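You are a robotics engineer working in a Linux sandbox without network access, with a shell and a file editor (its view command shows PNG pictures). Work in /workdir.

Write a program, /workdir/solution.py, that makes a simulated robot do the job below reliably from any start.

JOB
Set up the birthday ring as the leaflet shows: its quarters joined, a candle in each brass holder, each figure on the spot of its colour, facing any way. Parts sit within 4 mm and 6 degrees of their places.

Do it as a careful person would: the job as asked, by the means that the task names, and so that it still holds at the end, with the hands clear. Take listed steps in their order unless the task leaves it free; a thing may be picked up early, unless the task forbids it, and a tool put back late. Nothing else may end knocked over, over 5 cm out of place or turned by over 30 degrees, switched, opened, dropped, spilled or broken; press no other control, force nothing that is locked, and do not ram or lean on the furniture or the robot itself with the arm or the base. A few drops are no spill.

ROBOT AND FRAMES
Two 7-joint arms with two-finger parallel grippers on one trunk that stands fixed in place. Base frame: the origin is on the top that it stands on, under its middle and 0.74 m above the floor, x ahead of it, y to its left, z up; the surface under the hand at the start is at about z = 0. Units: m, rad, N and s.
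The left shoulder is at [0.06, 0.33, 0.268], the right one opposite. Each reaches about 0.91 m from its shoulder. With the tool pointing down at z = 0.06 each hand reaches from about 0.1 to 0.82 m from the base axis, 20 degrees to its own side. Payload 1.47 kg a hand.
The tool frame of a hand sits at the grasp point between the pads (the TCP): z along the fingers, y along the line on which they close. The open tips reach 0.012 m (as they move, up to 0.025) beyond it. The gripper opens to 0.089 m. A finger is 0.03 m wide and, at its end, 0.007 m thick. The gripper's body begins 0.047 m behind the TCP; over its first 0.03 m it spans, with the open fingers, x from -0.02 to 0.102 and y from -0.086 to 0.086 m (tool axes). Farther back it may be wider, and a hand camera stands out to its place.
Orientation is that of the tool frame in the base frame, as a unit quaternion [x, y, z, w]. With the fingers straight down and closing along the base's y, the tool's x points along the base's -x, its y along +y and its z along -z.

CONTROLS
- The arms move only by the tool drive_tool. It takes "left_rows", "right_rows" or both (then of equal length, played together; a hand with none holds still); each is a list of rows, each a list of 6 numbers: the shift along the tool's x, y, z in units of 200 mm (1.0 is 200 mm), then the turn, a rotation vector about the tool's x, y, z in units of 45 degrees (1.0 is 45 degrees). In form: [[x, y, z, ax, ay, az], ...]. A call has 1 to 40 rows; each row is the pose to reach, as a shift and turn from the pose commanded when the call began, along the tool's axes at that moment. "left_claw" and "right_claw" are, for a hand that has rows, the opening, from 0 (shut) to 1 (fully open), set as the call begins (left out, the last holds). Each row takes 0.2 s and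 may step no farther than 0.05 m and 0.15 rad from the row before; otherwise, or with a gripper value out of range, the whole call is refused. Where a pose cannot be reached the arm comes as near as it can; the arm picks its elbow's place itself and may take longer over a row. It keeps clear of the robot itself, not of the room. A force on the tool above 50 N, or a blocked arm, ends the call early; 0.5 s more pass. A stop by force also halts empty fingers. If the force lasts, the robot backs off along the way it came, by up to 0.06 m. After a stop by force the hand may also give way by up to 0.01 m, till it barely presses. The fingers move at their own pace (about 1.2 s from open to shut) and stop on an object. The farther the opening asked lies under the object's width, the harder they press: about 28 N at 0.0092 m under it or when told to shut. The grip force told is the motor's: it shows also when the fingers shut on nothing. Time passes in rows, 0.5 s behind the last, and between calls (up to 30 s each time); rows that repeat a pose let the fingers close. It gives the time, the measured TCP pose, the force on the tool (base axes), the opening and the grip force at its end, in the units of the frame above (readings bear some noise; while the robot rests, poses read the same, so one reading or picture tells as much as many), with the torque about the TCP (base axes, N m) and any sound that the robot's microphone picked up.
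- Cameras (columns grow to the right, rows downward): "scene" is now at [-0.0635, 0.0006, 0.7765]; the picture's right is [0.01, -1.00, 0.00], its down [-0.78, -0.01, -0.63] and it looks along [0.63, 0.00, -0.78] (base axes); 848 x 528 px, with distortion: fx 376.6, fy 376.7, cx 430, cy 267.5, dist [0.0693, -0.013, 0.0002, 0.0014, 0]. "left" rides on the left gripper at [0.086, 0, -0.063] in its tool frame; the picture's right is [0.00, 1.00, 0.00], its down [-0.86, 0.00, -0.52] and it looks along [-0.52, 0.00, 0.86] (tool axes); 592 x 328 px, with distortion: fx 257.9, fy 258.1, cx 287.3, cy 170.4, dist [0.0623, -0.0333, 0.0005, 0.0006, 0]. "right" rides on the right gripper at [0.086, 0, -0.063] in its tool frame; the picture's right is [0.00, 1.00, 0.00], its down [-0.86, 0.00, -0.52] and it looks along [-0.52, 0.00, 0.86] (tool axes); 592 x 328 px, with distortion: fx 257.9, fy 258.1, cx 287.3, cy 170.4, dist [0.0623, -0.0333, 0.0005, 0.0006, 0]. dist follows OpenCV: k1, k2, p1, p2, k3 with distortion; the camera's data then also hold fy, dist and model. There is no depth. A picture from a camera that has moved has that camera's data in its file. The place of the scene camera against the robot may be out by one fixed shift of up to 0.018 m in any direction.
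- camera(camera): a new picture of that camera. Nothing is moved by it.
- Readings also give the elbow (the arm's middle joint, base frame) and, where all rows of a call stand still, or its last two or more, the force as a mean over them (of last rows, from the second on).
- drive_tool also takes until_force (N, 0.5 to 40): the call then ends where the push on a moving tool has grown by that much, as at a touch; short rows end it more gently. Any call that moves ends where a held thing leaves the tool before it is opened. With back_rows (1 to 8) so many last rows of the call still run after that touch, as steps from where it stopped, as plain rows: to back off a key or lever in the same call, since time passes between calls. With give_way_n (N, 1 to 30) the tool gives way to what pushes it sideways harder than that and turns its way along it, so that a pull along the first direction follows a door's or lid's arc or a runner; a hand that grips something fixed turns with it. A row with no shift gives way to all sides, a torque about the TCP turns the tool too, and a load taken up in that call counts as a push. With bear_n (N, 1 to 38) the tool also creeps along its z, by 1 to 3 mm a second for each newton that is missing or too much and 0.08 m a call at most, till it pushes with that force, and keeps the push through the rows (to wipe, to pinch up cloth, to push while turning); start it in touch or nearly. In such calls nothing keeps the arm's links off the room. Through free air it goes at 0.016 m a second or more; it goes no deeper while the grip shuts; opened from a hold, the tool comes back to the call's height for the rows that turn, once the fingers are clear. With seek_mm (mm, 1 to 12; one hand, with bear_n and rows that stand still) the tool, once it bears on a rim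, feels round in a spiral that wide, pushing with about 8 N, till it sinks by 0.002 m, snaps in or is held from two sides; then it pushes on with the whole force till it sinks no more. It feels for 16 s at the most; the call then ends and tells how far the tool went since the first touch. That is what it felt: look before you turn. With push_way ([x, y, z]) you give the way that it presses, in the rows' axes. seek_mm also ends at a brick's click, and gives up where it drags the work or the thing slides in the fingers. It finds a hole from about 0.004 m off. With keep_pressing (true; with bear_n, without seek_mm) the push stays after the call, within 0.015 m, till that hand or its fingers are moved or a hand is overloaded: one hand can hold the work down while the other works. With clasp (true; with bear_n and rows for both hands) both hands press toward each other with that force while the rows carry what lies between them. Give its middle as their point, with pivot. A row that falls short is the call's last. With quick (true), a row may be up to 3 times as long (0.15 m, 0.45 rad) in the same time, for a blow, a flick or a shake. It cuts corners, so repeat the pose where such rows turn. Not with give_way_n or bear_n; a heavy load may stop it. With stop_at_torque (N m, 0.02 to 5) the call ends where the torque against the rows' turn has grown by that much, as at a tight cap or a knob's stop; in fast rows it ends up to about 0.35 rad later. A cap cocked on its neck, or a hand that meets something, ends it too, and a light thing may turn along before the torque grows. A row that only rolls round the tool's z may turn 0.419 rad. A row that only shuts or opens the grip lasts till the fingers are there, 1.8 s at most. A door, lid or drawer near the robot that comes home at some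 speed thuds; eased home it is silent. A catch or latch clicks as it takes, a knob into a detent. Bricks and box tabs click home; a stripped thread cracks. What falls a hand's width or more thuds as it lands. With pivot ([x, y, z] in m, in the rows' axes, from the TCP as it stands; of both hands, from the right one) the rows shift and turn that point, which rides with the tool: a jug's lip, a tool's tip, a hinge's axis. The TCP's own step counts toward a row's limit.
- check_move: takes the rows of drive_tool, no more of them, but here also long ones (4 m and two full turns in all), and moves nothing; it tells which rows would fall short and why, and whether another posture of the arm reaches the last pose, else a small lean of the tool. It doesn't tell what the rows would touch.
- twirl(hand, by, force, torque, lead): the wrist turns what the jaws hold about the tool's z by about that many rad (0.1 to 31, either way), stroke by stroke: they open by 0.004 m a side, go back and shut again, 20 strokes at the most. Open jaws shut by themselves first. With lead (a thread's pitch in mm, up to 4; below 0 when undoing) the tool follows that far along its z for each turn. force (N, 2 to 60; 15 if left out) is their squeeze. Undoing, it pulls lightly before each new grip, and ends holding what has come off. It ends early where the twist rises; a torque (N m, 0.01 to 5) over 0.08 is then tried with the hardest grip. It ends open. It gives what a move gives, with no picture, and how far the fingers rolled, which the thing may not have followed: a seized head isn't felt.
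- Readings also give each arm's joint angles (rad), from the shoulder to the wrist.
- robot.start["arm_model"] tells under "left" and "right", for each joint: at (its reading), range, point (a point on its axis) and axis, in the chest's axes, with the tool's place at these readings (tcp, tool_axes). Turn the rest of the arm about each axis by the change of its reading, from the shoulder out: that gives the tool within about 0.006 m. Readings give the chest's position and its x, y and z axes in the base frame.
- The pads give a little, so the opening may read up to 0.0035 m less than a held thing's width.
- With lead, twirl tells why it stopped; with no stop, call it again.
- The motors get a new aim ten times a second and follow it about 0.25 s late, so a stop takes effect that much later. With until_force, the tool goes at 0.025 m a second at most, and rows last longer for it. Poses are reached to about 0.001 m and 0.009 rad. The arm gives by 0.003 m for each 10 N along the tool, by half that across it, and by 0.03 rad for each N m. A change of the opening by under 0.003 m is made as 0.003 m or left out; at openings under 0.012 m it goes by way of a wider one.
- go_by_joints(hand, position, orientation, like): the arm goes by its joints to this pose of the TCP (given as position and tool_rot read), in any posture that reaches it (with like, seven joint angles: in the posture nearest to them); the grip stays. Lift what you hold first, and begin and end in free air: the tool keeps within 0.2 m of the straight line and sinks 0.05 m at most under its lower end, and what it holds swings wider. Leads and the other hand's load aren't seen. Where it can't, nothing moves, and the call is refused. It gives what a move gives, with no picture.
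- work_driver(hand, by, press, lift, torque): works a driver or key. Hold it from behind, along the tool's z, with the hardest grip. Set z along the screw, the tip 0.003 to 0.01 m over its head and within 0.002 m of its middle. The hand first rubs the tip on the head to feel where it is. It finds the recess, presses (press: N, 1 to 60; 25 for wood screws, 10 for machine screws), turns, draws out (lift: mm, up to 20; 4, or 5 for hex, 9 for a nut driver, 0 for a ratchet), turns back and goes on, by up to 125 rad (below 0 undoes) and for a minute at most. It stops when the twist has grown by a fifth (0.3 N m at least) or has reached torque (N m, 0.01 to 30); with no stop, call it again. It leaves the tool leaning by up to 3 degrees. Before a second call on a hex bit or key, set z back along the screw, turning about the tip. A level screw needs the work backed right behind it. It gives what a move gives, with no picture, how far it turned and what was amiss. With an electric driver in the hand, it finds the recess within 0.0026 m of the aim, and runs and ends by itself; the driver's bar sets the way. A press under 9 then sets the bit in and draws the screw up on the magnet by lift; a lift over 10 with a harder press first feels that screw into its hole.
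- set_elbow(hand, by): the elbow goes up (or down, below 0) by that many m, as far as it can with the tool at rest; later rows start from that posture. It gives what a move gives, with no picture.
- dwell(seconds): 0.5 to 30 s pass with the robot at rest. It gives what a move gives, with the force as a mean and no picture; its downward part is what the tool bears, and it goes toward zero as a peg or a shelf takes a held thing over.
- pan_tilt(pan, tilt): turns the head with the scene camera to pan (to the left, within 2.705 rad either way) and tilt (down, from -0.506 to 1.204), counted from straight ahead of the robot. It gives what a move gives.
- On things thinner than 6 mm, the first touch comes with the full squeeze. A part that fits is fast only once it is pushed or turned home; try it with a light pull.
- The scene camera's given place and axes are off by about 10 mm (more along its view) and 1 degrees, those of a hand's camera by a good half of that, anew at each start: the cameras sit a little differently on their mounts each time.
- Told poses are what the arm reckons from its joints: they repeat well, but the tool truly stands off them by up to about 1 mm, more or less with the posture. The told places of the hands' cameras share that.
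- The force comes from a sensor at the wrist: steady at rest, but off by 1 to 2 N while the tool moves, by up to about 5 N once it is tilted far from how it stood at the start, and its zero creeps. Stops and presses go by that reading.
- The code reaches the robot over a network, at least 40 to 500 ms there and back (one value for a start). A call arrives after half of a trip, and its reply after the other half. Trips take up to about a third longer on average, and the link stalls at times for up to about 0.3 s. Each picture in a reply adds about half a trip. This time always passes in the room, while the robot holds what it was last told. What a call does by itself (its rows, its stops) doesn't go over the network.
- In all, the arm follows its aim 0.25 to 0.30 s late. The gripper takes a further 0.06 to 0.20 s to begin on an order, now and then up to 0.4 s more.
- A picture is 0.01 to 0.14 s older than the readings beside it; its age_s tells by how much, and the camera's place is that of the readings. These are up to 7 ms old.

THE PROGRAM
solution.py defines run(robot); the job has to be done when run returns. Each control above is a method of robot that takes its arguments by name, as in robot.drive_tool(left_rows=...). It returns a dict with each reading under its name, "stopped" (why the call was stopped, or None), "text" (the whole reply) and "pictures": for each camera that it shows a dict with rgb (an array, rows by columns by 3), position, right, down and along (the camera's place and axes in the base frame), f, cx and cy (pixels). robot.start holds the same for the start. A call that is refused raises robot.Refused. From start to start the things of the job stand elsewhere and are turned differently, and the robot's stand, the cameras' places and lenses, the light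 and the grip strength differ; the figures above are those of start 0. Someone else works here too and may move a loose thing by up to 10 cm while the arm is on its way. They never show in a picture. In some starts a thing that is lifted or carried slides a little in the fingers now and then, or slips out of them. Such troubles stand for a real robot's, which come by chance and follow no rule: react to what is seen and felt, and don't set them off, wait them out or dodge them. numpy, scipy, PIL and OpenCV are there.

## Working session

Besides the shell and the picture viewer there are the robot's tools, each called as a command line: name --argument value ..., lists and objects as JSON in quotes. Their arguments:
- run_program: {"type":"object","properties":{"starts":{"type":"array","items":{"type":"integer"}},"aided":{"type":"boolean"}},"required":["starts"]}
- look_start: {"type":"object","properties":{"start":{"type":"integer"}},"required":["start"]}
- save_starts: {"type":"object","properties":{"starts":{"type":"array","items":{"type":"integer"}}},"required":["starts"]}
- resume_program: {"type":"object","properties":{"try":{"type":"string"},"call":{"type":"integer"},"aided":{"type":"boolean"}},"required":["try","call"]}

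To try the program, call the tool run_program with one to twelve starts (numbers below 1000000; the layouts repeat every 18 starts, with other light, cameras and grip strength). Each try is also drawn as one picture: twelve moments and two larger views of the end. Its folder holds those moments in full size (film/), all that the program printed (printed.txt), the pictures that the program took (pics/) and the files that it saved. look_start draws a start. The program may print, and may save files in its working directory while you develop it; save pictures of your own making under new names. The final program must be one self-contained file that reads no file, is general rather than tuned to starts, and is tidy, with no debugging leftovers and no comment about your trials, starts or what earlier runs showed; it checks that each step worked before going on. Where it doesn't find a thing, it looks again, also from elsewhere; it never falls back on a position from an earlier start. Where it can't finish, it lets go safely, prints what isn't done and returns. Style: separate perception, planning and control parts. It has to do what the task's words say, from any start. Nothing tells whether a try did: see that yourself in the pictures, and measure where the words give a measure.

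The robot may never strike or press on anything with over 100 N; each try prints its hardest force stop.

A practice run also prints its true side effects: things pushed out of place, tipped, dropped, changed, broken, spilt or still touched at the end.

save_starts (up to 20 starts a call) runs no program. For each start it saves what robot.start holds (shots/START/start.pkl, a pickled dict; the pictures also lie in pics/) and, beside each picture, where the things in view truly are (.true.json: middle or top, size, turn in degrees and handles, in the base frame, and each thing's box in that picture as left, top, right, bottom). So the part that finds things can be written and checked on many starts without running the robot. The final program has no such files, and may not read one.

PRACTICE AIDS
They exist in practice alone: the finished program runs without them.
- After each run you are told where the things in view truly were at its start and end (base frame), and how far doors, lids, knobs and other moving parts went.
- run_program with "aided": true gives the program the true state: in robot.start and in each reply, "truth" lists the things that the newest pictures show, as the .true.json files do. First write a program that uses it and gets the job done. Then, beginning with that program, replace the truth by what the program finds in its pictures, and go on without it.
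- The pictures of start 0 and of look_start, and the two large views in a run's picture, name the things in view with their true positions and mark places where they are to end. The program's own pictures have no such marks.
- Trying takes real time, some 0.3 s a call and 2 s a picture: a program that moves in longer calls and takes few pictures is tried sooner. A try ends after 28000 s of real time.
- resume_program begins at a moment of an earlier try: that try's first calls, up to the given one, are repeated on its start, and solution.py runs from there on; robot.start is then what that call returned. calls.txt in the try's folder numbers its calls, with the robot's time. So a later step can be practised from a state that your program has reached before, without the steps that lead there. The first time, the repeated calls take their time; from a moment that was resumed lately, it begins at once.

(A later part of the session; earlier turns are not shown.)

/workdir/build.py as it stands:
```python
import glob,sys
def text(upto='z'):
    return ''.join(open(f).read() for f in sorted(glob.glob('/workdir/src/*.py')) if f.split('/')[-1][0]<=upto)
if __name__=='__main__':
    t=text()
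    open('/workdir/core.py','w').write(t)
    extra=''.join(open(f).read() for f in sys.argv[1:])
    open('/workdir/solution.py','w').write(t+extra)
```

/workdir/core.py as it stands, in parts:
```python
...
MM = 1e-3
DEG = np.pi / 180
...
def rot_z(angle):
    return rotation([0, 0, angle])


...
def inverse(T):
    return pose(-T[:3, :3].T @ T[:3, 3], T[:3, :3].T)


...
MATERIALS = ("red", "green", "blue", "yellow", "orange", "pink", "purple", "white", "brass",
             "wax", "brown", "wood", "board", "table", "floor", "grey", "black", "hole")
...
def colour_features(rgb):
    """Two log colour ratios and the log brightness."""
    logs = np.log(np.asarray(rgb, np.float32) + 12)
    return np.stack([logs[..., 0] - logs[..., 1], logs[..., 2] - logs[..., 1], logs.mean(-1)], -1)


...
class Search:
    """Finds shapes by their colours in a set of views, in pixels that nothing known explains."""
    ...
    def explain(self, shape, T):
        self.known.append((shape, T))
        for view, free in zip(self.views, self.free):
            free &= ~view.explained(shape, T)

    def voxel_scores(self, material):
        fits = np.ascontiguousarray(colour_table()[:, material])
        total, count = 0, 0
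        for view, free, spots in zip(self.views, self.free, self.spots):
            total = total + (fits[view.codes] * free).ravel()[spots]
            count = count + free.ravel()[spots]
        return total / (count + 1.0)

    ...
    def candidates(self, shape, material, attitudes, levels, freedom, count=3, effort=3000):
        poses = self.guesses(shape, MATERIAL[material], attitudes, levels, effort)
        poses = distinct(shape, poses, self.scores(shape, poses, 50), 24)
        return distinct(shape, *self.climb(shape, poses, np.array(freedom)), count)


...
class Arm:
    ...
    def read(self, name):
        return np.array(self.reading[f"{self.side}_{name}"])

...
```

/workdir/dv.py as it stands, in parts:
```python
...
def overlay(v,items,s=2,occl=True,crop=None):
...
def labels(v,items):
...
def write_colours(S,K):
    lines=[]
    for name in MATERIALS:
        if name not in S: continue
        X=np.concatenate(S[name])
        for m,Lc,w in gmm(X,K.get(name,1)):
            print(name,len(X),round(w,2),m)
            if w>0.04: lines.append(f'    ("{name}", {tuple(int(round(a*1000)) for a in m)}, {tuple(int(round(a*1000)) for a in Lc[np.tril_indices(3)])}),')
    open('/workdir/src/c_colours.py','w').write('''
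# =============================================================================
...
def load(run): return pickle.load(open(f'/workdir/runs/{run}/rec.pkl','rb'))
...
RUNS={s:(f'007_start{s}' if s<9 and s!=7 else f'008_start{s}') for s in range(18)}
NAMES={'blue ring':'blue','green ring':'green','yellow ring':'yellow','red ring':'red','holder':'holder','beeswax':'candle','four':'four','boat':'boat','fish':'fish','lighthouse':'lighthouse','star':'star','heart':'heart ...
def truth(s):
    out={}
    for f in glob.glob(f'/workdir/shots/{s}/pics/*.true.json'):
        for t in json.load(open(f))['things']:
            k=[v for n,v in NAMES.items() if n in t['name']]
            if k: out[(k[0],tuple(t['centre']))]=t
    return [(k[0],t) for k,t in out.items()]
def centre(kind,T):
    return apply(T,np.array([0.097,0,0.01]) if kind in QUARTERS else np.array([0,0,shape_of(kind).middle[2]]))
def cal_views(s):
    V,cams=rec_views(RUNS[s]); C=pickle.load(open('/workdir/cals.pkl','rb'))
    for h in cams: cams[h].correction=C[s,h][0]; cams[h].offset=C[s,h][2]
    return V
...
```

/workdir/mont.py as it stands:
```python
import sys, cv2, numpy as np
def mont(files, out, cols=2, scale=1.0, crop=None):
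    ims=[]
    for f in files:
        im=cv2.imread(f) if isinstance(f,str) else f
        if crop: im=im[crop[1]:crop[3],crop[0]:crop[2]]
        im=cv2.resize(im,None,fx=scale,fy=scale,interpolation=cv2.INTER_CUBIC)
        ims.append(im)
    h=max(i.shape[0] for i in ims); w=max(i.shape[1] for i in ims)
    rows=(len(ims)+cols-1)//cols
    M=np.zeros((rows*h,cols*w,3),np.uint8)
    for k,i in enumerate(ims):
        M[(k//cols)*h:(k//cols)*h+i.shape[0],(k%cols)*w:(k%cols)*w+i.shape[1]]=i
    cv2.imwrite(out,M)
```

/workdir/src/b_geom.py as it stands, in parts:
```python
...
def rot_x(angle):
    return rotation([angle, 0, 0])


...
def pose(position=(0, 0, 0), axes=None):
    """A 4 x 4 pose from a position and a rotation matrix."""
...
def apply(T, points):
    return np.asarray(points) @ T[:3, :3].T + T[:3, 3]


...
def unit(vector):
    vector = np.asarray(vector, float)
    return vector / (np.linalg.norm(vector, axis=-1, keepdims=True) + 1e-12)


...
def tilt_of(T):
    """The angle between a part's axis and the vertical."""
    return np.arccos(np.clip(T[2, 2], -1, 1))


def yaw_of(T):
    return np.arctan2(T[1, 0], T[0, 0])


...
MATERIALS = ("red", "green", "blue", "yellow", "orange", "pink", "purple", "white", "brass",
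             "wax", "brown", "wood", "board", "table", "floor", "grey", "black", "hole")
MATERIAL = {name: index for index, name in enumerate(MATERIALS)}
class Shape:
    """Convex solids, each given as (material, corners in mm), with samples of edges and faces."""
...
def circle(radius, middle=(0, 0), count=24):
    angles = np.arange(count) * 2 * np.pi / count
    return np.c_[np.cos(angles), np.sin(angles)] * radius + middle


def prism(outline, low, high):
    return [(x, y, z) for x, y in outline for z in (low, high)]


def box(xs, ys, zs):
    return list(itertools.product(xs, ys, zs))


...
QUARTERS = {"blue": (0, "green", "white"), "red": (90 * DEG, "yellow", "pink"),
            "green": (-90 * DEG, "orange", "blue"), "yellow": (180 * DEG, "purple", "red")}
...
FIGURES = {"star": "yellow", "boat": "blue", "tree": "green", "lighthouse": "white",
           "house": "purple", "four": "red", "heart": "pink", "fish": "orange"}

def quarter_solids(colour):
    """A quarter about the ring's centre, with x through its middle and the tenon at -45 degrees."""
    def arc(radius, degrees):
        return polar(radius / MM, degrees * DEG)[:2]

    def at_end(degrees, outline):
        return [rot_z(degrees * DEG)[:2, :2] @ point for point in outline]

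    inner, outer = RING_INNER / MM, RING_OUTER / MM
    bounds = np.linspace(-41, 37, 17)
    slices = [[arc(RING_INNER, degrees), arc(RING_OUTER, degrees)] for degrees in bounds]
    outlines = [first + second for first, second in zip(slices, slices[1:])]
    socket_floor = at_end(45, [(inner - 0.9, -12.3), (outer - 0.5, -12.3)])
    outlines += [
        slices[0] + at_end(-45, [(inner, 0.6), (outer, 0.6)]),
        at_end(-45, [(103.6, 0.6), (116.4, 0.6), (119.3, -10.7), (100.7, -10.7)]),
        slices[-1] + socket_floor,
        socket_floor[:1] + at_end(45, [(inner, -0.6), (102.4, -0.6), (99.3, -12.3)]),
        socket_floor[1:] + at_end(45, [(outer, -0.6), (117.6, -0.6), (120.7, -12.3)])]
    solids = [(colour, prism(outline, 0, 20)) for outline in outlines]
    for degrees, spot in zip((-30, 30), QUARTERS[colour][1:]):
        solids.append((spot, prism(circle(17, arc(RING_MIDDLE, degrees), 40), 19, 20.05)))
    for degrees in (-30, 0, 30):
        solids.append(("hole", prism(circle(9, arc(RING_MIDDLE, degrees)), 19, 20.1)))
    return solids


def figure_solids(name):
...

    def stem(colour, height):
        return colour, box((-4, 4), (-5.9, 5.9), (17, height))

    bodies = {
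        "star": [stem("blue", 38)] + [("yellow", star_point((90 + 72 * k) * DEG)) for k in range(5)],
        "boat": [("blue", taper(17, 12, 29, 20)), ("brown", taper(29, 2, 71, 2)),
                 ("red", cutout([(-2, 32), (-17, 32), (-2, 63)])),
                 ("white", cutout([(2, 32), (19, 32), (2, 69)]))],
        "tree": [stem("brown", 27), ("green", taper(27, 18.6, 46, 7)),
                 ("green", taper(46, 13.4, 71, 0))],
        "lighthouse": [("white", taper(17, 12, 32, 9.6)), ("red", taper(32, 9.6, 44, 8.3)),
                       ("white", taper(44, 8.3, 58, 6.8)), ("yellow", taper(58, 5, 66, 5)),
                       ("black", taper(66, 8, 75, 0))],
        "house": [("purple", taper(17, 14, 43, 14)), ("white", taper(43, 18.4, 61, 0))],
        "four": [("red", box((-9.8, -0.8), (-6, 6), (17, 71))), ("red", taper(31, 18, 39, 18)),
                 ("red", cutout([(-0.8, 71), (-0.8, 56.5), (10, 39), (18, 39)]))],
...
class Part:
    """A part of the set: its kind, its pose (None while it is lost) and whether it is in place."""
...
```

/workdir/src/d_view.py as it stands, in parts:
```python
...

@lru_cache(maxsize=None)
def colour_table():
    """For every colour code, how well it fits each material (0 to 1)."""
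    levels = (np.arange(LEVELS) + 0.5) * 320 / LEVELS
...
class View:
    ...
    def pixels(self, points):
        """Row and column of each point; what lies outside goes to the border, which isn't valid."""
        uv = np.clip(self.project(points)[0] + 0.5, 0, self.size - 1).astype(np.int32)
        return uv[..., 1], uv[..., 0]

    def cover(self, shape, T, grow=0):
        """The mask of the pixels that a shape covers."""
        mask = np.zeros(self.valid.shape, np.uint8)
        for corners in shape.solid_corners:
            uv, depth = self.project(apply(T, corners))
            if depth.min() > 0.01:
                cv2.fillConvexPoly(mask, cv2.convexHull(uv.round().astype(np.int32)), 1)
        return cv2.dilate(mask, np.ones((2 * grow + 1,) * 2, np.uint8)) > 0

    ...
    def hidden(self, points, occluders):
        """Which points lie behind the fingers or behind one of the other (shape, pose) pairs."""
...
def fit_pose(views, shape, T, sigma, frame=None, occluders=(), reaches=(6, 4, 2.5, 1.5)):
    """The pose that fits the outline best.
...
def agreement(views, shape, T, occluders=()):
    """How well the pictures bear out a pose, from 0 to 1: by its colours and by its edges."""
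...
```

View /workdir/v/a.png

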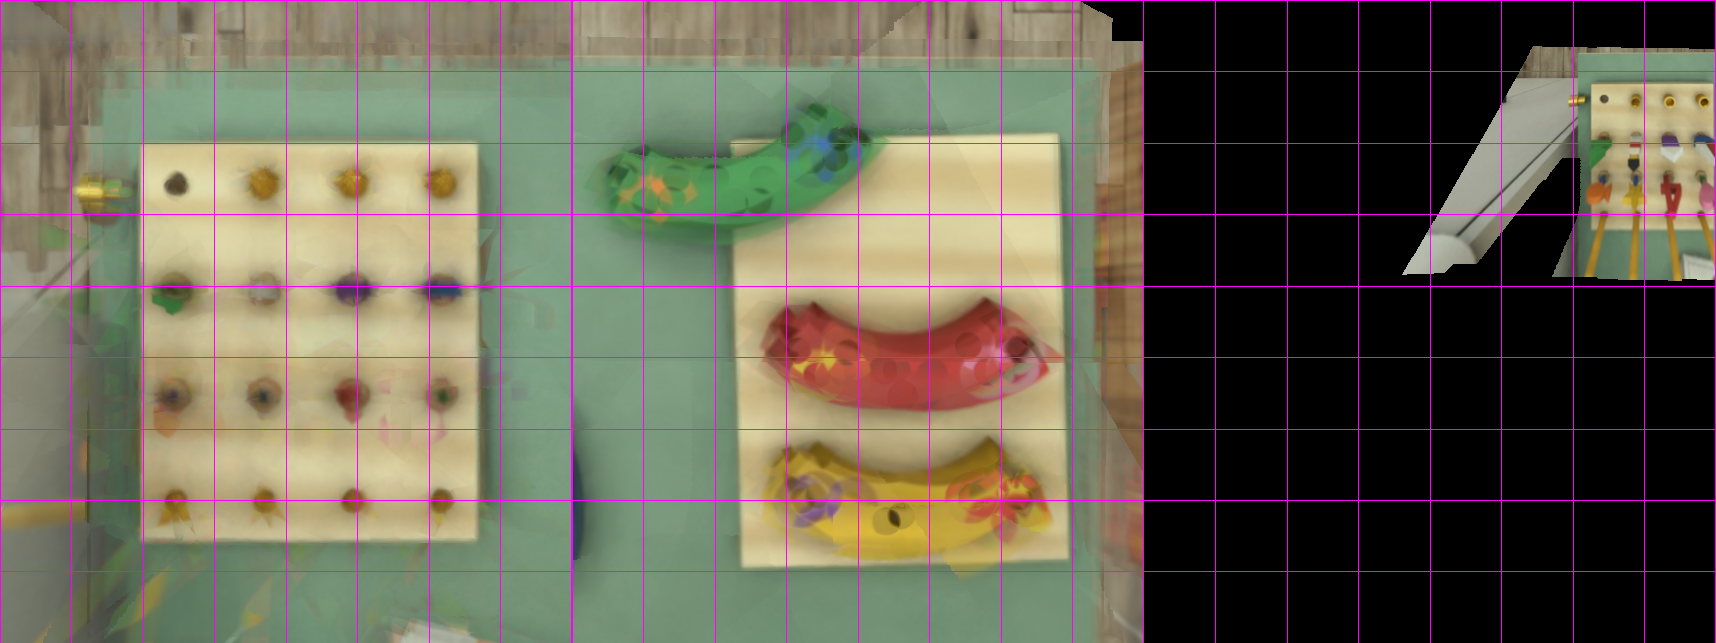

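View /workdir/v/b.png

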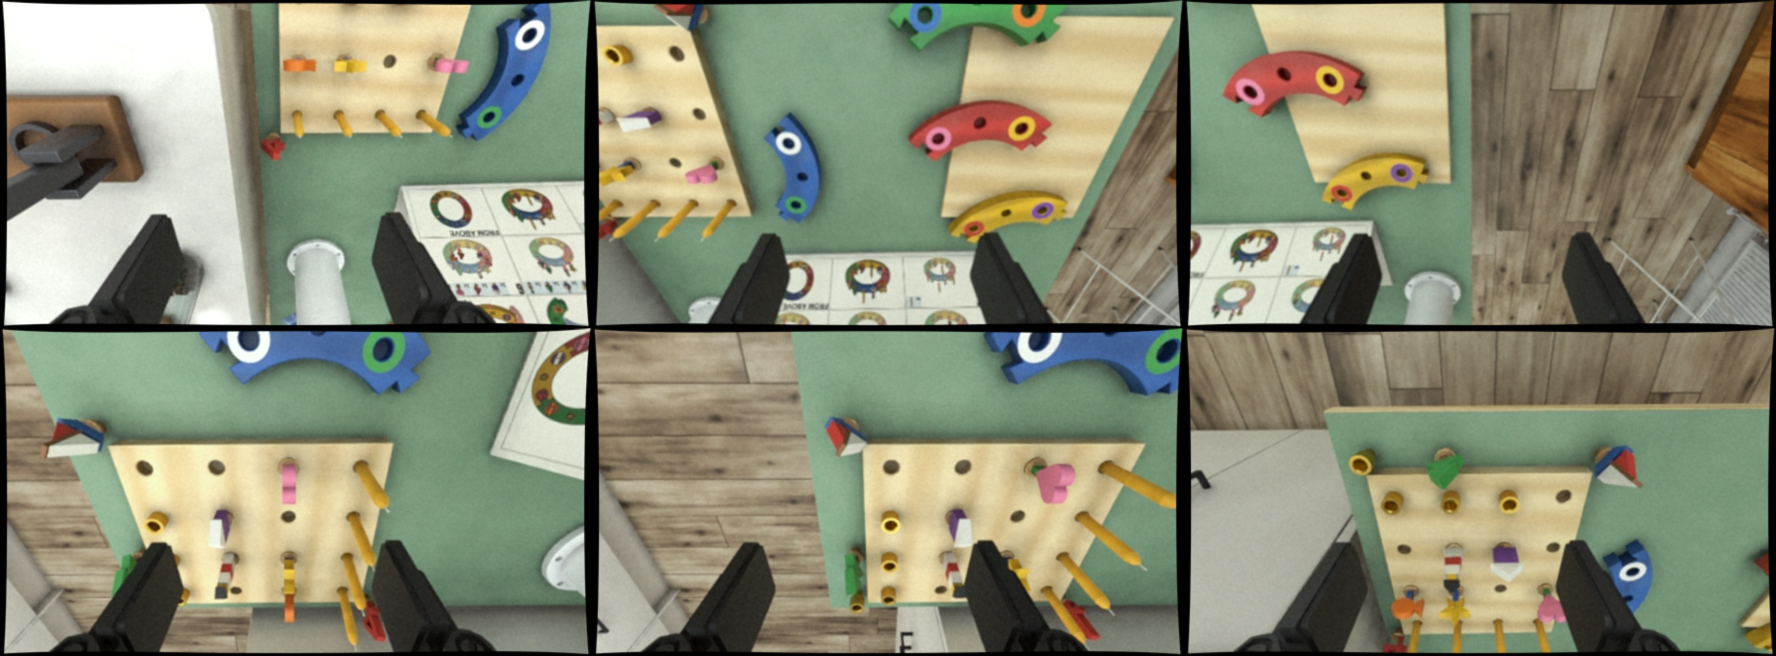

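```bash
cd /workdir; python - <<'EOF'
p='/workdir/src/b_geom.py'; s=open(p).read()
s=s.replace('''"wax", "brown", "wood", "board", "table", "floor", "grey", "black", "hole")''','''"wax", "brown", "wood", "board", "table", "floor", "black", "hole")''')
s=s.replace('''@lru_cache(maxsize=None)
def shape_of(kind):
    if kind in QUARTERS:''','''def furniture_solids(name):
    """The boards about their middles, the leaflet over its foot, the rest about the table's far left corner."""
    return {
        "table": [("table", box((-900, 0), (-860, 0), (-0.3, 0)))],
        "counter": [("white", box((-900, -171), (25, 500), (-100, 145))),
                    ("white", box((-900, -152), (7, 500), (145, 170))),
                    ("black", box((-900, -152), (75, 500), (170, 600)))],
        "leaflet": [("white", [(x, y, z) for x, z in ((0, 0), (-150, 270), (-190, 0)) for y in (-215, 215)])],
        "quarter board": [("board", box((-149, 149), (-114, 114), (0, 9)))],
        "peg board": [("board", box((-139, 139), (-118, 118), (0, 20)))]
        + [("hole", prism(circle(8, hole / MM, 12), 19, 20.1)) for hole in BOARD_HOLES[:, :2]]}[name]


@lru_cache(maxsize=None)
def shape_of(kind):
    if kind in FURNITURE:
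        return Shape(furniture_solids(kind), 4 * MM if "board" in kind else 10 * MM)
    if kind in QUARTERS:''')
s=s.replace('''

def quarter_solids(colour):''','''
FURNITURE = ("table", "counter", "leaflet", "peg board", "quarter board")
BOARD_HOLES = np.array(box((-111, -37, 37, 111), (-93, -31, 31, 93), (6,))) * MM


def quarter_solids(colour):''')
open(p,'w').write(s)
p='/workdir/src/c_colours.py'; s=open(p).read()
s=s.replace('("grey"','("white"')
open(p,'w').write(s)
EOF
cat > src/f_scene.py <<'EOF'


# =============================================================================
# Perception: the scene
# =============================================================================

# The colour by which each kind is looked for; large and unmistakable things come first.
KEY_COLOURS = {"leaflet": "white", "blue": "blue", "red": "red", "green": "green", "yellow": "yellow",
               "peg board": "board", "quarter board": "board", "house": "purple", "heart": "pink",
               "tree": "green", "boat": "blue", "lighthouse": "red", "four": "red", "fish": "orange",
               "star": "yellow", "candle": "wax", "holder": "brass"}
WORK_AREA = np.array([[0.2, -0.46, 0.005], [0.8, 0.47, 0.085]])
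FOUND = 0.6


def best_views(views, point, count):
    """The nearest views that show a point, from directions as different as can be had."""
    views = [view for view in views if view.shows(point)]
    rays = np.array([view.T[:3, 3] - point for view in views]).reshape(-1, 3)
    worth, chosen = 1 / np.linalg.norm(rays, axis=1), []
    while len(chosen) < min(count, len(views)):
        chosen.append(worth.argmax())
        worth *= np.minimum(1, np.linalg.norm(unit(rays) - unit(rays[chosen[-1]]), axis=1) / 0.5)
        worth[chosen] = -1
    return [views[index] for index in chosen]


class Scene:
    """Where the furniture and the parts are, as far as the pictures have shown."""

    def __init__(self):
        self.furniture = {name: Part(name) for name in FURNITURE}
        self.parts = [Part(kind) for kind in (*QUARTERS, *FIGURES, *["holder"] * 4, *["candle"] * 4)]

    def of_kind(self, kind):
        return [part for part in self.parts if part.kind == kind]

    def known(self, without=()):
        """Shape and pose of all that stands on the table."""
        things = [*self.furniture.values(), *self.parts]
        return [(thing.shape, thing.T) for thing in things
                if thing.T is not None and thing not in without and thing.kind != "table"]

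    def find_table(self, views):
        """The table from its green top, and with it the counter that stands beside it."""
        search = Search(views, (0.3, -0.6, 0), (0.95, 0.6, 0))
        green = search.voxels[search.voxel_scores(MATERIAL["table"]) > 0.5]
        corner = np.percentile(green, 99.5, axis=0)
        T = fit_pose(views, shape_of("table"), pose(corner), (0.02, 0.02, 1e-5, 1e-5, 1e-5, 0.03),
                     pose(corner), self.known([self.furniture["counter"]]), (14, 8, 4, 2))
        self.furniture["table"].T = self.furniture["counter"].T = T

    def find(self, views, things, area=WORK_AREA):
        """Searches the views for these things; those that aren't found are left without a pose."""
        for thing in things:
            thing.T = None
        search = Search(views, *area, self.known())
        for thing in sorted(things, key=lambda thing: list(KEY_COLOURS).index(thing.kind)):
            score, T = self._best_candidate(search, thing)
            thing.score = score
            if score > FOUND:
                thing.T = T
                search.explain(thing.shape, T)

    def _best_candidate(self, search, thing):
        shape, flat = thing.shape, np.eye(3)
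        if thing.kind in FURNITURE:
            attitudes, levels, freedom = [flat], [0], (3, 3, 0, 0, 0, 3)
            sigma, reaches = (0.02, 0.02, 1e-5, 1e-5, 1e-5, 0.1), (20, 12, 6, 3, 1.5)
        elif thing.kind in QUARTERS:
            attitudes, levels, freedom = [flat], [0, 0.009], (1.5, 1.5, 0.3, 0.3, 0.3, 1.5)
            sigma, reaches = (0.01, 0.01, 0.005, 0.1, 0.1, 0.1), (12, 7, 4, 2.5, 1.5)
        else:
            tilts = {"holder": (77, 90, 180), "candle": (90,)}.get(thing.kind, (95, -95))
            attitudes = [flat, flat] + [rot_x(tilt * DEG) for tilt in tilts]
            levels, freedom = [0, 0.006, 0.009, 0.02], (1, 1, 0.5, 0.3, 0.3, 1.5)
            sigma, reaches = (0.004, 0.004, 0.004, 0.1, 0.1, 0.2), (6, 4, 2.5, 1.5)
        best, others = (0, None), self.known()
        for T in search.candidates(shape, KEY_COLOURS[thing.kind], attitudes, levels, freedom):
            views = best_views(search.views, apply(T, shape.middle), 6)
            T = fit_pose(views, shape, T, sigma, None, others, reaches)
            score = agreement(views, shape, T, others)
            if score > best[0]:
                best = score, T
        return best
EOF
python - <<'EOF'
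p='/workdir/src/d_view.py'; s=open(p).read()
s=s.replace('''    def cover(self, shape, T, grow=0):''','''    def shows(self, point):
        return self.valid[self.pixels(point)] and not self.hidden(point[None], ())[0]

    def cover(self, shape, T, grow=0):''')
open(p,'w').write(s)
EOF
python build.py; cat > t_find.py <<'EOF'
from dv import *
def check(sc,s):
    bad=[]; err=[]
    for k,t in truth(s):
        c=[p for p in sc.parts if p.kind==k and p.T is not None]
        if not c: bad.append(f'{k} missing'); continue
        p=min(c,key=lambda p:np.linalg.norm(centre(k,p.T)-t['centre'])); e=(centre(k,p.T)-t['centre'])*1000; dt=tilt_of(p.T)/DEG-t['tilt']
        err.append(e)
        if np.abs(e).max()>3.2 or abs(dt)>5: bad.append(f'{k} {e.round(1)} tilt {tilt_of(p.T)/DEG:.0f}/{t["tilt"]} ({p.score:.2f})')
    return bad
if __name__=='__main__':
  for s in map(int,sys.argv[1:]):
    V=cal_views(s); sc=Scene(); t=time.time()
    W=[V[i] for i in (0,1,2,8,9,10,11,12,13,19,20,21,22,23,24,25)]
    sc.find_table(W); t1=time.time()-t
    sc.find(W,[sc.furniture[n] for n in FURNITURE[2:]]+sc.parts)
    print(s,f'{t1:.1f} {time.time()-t:.0f}s','table',sc.furniture['table'].T[:2,3],round(yaw_of(sc.furniture['table'].T)/DEG,1),' '.join(f'{p.kind[:5]}:{p.score:.2f}' for p in [sc.furniture[n] for n in FURNITURE[2:]]+sc.parts))
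    print('   ',check(sc,s))
    pickle.dump([(p.kind,p.T,getattr(p,'score',1)) for p in [*sc.furniture.values(),*sc.parts]],open(f'/workdir/v/scene{s}.pkl','wb'))
EOF
export OMP_NUM_THREADS=1 OPENBLAS_NUM_THREADS=1; python t_find.py 0 1 & python t_find.py 10 12; wait
```

```text
10 0.6 23s table [0.7581 0.4408] 0.1 leafl:0.83 peg b:0.73 quart:0.80 blue:0.97 red:0.93 green:0.94 yello:0.83 star:0.81 boat:0.80 tree:0.89 light:0.15 house:0.83 four:0.91 heart:0.85 fish:0.82 holde:0.87 holde:0.84 holde:0.73 holde:0.64 candl:0.80 candl:0.80 candl:0.79 candl:0.78
    ['holder [-0.6  0.1  3.3] tilt 163/0 (0.64)', 'holder [-0.8 -0.9  3.9] tilt 168/0 (0.73)', 'lighthouse missing']
12 0.1 21s table [0.7086 0.4405] 0.0 leafl:0.84 peg b:0.71 quart:0.87 blue:0.96 red:0.94 green:0.94 yello:0.82 star:0.75 boat:0.78 tree:0.87 light:0.59 house:0.84 four:0.80 heart:0.86 fish:0.81 holde:0.74 holde:0.71 holde:0.68 holde:0.76 candl:0.80 candl:0.82 candl:0.79 candl:0.81
    ['holder [-0.3  0.6 10.7] tilt 175/0 (0.71)', 'holder [-0.3  0.7  3.3] tilt 177/0 (0.74)', 'holder [ -0.3 -61.3   3.3] tilt 177/0 (0.74)', 'holder [-0.6  0.6  5. ] tilt 174/0 (0.76)', 'lighthouse missing']
0 0.5 22s table [0.7576 0.4396] 0.0 leafl:0.70 peg b:0.73 quart:0.88 blue:0.97 red:0.95 green:0.95 yello:0.83 star:0.78 boat:0.75 tree:0.88 light:0.13 house:0.85 four:0.89 heart:0.87 fish:0.84 holde:0.87 holde:0.88 holde:0.59 holde:0.58 candl:0.80 candl:0.78 candl:0.77 candl:0.77
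    ['holder [ 55.8 100.   -5.8] tilt 1/0 (0.88)', 'holder [  26.8 -140.     0.2] tilt 1/0 (0.88)', 'lighthouse missing']
1 0.1 21s table [0.7085 0.4405] 0.0 leafl:0.78 peg b:0.72 quart:0.88 blue:0.97 red:0.95 green:0.95 yello:0.83 star:0.74 boat:0.77 tree:0.88 light:0.16 house:0.84 four:0.88 heart:0.85 fish:0.33 holde:0.73 holde:0.88 holde:0.67 holde:0.73 candl:0.76 candl:0.72 candl:0.76 candl:0.78
    ['holder [-0.9  0.3 11.5] tilt 178/0 (0.73)', 'holder [-0.9  1.   1.6] tilt 177/0 (0.73)', 'holder [ -0.9 -61.    1.6] tilt 177/0 (0.73)', 'fish missing', 'lighthouse missing']
```

```bash
cd /workdir; export OMP_NUM_THREADS=1 OPENBLAS_NUM_THREADS=1; (python t_find.py 2 3 4 5 6 7 8 >v/o1.txt & python t_find.py 9 11 13 14 15 16 17 > v/o2.txt; wait); cat v/o1.txt v/o2.txt | grep table | awk '{printf "%s ",$1; for(i=4;i<=NF;i++){split($i,a,":"); if(a[2]==""||a[2]<0.7) printf "%s ",$i}; print ""}'
cat > train.py <<'EOF'
from dv import *
def gt_scene(s,V):
    items=[list(x) for x in pickle.load(open(f'/workdir/v/scene{s}.pkl','rb'))]
    for k,t in truth(s):
        if k in QUARTERS: continue
        c=[it for it in items if it[0]==k]; ok=[it for it in c if it[1] is not None and np.abs(centre(k,it[1])-t['centre']).max()<0.003 and abs(tilt_of(it[1])/DEG-t['tilt'])<8]
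        if ok or t['tilt']>5: continue
        near=[it for it in c if it[1] is not None and np.linalg.norm(centre(k,it[1])-t['centre'])<0.02] or [it for it in c if it[1] is None] or c[:1]
        T=pose((*t['centre'][:2],t['foot_top_z'][0]),rot_z(t['yaw']*DEG))
        near[0][1]=max([T,T@pose(axes=rot_z(np.pi))],key=lambda T:agreement(V[19:],shape_of(k),T))
    return items
S={}
for s in range(18):
    V=cal_views(s); items=gt_scene(s,V); pickle.dump(items,open(f'/workdir/v/gt{s}.pkl','wb'))
    Tt=items[0][1]; kinds=[k for k,T,_ in items[1:] if T is not None]; its=[(shape_of(k),T) for k,T,_ in items[1:] if T is not None]
    for i in (1,2,5,8,10,11,13,16,19,20,22,23,24,25):
        v=V[i]; lab,own,d=labels(v,its); F_=colour_features(v.rgb)
        P=apply(inverse(Tt),v.T[:3,3]+d*(-v.T[2,3]/np.minimum(d[...,2:],-1e-3)))
        free=cv2.erode((lab<0).astype(np.uint8),np.ones((5,5)))>0
        lab[free&(P[...,0]>-.45)&(P[...,0]<-.005)&(P[...,1]<-.005)&(P[...,1]>-.85)]=MATERIAL['table']
        lab[free&(P[...,0]>.015)&(P[...,0]<.15)&(P[...,1]<-.05)&(P[...,1]>-.8)]=MATERIAL['floor']
        lab[(own==0)&((lab!=MATERIAL['white'])|(P[...,1]<0.03))]=-1
        for k in (0,1): lab[(own==k)&((np.abs(F_[...,0])>.2)|(np.abs(F_[...,1]+.07)>.2)|(F_[...,2]<4.3))]=-1
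        for m,n in enumerate(MATERIALS[:-1]):
            e=(cv2.erode((lab==m).astype(np.uint8),np.ones((3,3)))>0)&v.valid
            if n in('white','black'):
                e&=own>=0
            for k in np.unique(own[e]):
                f=F_[e&(own==k)]; S.setdefault(n,[]).append(f[::1+len(f)//(150 if n not in('table','floor','board') else 600)])
pickle.dump(S,open('v/samples.pkl','wb'))
write_colours(S,dict(red=2,green=2,blue=2,yellow=2,brass=3,board=2,table=2,purple=2,pink=2,wood=1,white=2,orange=2,wax=2,black=2,floor=1))
EOF
time python train.py | cut -c1-70; python build.py
```

```text
2 table [0.759 0.4405] -0.0 peg holde:0.69 holde:0.65 
3 table [0.7592 0.44 ] 0.0 peg light:0.15 holde:0.68 
4 table [0.7592 0.4392] -0.0 peg b:0.66 light:0.14 holde:0.69 
5 table [0.7575 0.4402] -0.0 peg light:0.14 holde:0.63 
6 table [0.7579 0.4399] 0.0 peg quart:0.66 light:0.17 holde:0.69 holde:0.56 
7 table [0.7576 0.4412] 0.0 peg b:0.67 light:0.57 holde:0.64 
8 table [0.7593 0.4389] -0.0 peg light:0.15 holde:0.67 holde:0.57 
9 table [0.7575 0.4407] 0.0 peg b:0.66 light:0.14 
11 table [0.7579 0.4402] 0.0 leafl:0.51 peg b:0.69 boat:0.28 holde:0.66 holde:0.66 
13 table [0.7584 0.442 ] 0.0 peg boat:0.38 light:0.14 
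14 table [0.7586 0.4384] -0.0 peg light:0.16 fish:0.63 holde:0.69 holde:0.63 
15 table [0.7583 0.4405] 0.1 peg light:0.63 holde:0.61 
16 table [0.7584 0.4393] 0.0 peg b:0.69 light:0.15 holde:0.68 
17 table [0.7578 0.4405] -0.0 peg light:0.41 holde:0.57 
red 63535 0.21 [ 0.6675 -0.2317  4.5106]
red 63535 0.79 [ 0.8412 -0.1725  4.4886]
green 50290 0.37 [-0.4831 -0.6018  4.2697]
green 50290 0.63 [-0.5833 -0.4927  4.7353]
blue 54989 0.39 [-0.3285  0.2971  4.2354]
blue 54989 0.61 [-0.385   0.3799  4.7812]
yellow 46884 0.69 [ 0.1638 -0.9724  4.9353]
yellow 46884 0.31 [ 0.2151 -1.1125  4.4966]
orange 20532 0.52 [ 0.4446 -0.6294  4.9135]
orange 20532 0.48 [ 0.5617 -0.7867  4.5438]
pink 30304 0.82 [0.4484 0.15   5.1621]
pink 30304 0.18 [0.4614 0.064  4.8242]
purple 27495 0.57 [0.3365 0.5437 4.861 ]
purple 27495 0.43 [0.3261 0.3826 4.4497]
white 92800 0.26 [-0.0053 -0.1087  4.9316]
white 92800 0.74 [-0.0244 -0.0642  5.3942]
brass 44964 0.49 [ 0.1377 -0.7043  4.9277]
brass 44964 0.3 [ 0.077  -0.8308  4.2871]
brass 44964 0.21 [ 0.2813 -1.0708  4.476 ]
wax 74215 0.77 [ 0.2558 -1.0206  4.6738]
wax 74215 0.23 [ 0.2252 -0.8542  4.7559]
brown 8916 1.0 [ 0.2525 -0.3239  4.5144]
wood 58564 1.0 [ 0.1617 -0.3389  4.7229]
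board 209435 0.9 [ 0.0723 -0.2631  5.2317]
board 209435 0.1 [ 0.0408 -0.3324  4.6045]
table 150557 0.96 [-0.206  -0.1861  4.9601]
table 150557 0.04 [-0.1969 -0.1802  4.6207]
floor 80342 1.0 [ 0.0738 -0.1765  4.9009]
black 46875 0.95 [-0.0142 -0.0826  3.9397]
black 46875 0.05 [-0.0117 -0.2078  4.5637]
real	0m49.187s
user	0m49.064s
sys	0m0.903s
```

```bash
cd /workdir; sed -i 's/"boat": "blue", "lighthouse": "red", "four": "red", "fish": "orange",/"boat": "blue", "four": "red", "lighthouse": "red", "fish": "orange",/' src/f_scene.py; python build.py; export OMP_NUM_THREADS=1 OPENBLAS_NUM_THREADS=1; python t_find.py 0 1 & python t_find.py 11 6; wait; python -c "
from dv import *
ims=[]
for s,ids in ((0,(22,23,24)),(11,(20,22,23))):
  V=cal_views(s); it=[(shape_of(k),T) for k,T,_ in pickle.load(open(f'v/scene{s}.pkl','rb'))[1:] if T is not None]
  ims+=[overlay(V[i],it,1.6) for i in ids]
mont(ims,'v/a.png',2,1)"
```

```text
11 0.7 22s table [0.7579 0.4402] 0.0 leafl:0.76 peg b:0.78 quart:0.90 blue:0.96 red:0.95 green:0.93 yello:0.87 star:0.82 boat:0.25 tree:0.87 light:0.72 house:0.89 four:0.78 heart:0.88 fish:0.63 holde:0.89 holde:0.71 holde:0.68 holde:0.66 candl:0.87 candl:0.86 candl:0.85 candl:0.86
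    ['holder [-1.3 -0.2  5.2] tilt 175/0 (0.71)', 'holder [ 0.9 -0.1  1.9] tilt 166/0 (0.68)', 'holder [-1.6 -0.9  2.8] tilt 164/0 (0.66)', 'boat missing', 'fish [-0.5 -0.9  0.4] tilt 5/0 (0.63)']
6 0.1 20s table [0.7579 0.4398] 0.0 leafl:0.74 peg b:0.79 quart:0.93 blue:0.97 red:0.95 green:0.96 yello:0.88 star:0.84 boat:0.78 tree:0.88 light:0.71 house:0.87 four:0.92 heart:0.90 fish:0.86 holde:0.88 holde:0.91 holde:0.71 holde:0.71 candl:0.86 candl:0.86 candl:0.84 candl:0.85
    ['holder [-0.6 -0.4  3.3] tilt 168/0 (0.71)', 'holder [-1.  -0.6  2.1] tilt 167/0 (0.71)']
0 0.7 23s table [0.7576 0.4396] 0.0 leafl:0.71 peg b:0.81 quart:0.90 blue:0.97 red:0.95 green:0.95 yello:0.87 star:0.80 boat:0.00 tree:0.88 light:0.43 house:0.85 four:0.90 heart:0.87 fish:0.85 holde:0.90 holde:0.89 holde:0.74 holde:0.71 candl:0.85 candl:0.85 candl:0.82 candl:0.83
    ['holder [-0.7 -0.3 12.6] tilt 179/0 (0.71)', 'holder [-0.9 -0.8  4.7] tilt 169/0 (0.74)', 'boat missing', 'lighthouse missing']
1 0.1 20s table [0.7084 0.4406] 0.0 leafl:0.79 peg b:0.78 quart:0.54 blue:0.95 red:0.96 green:0.95 yello:0.86 star:0.78 boat:0.76 tree:0.88 light:0.63 house:0.83 four:0.90 heart:0.87 fish:0.37 holde:0.91 holde:0.73 holde:0.71 holde:0.72 candl:0.85 candl:0.85 candl:0.86 candl:0.84
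    ['holder [-0.4  1.   5.1] tilt 170/0 (0.73)', 'holder [-0.4  0.8  5.6] tilt 176/0 (0.71)', 'holder [-0.6  0.8  4.9] tilt 172/0 (0.72)', 'fish missing']
```

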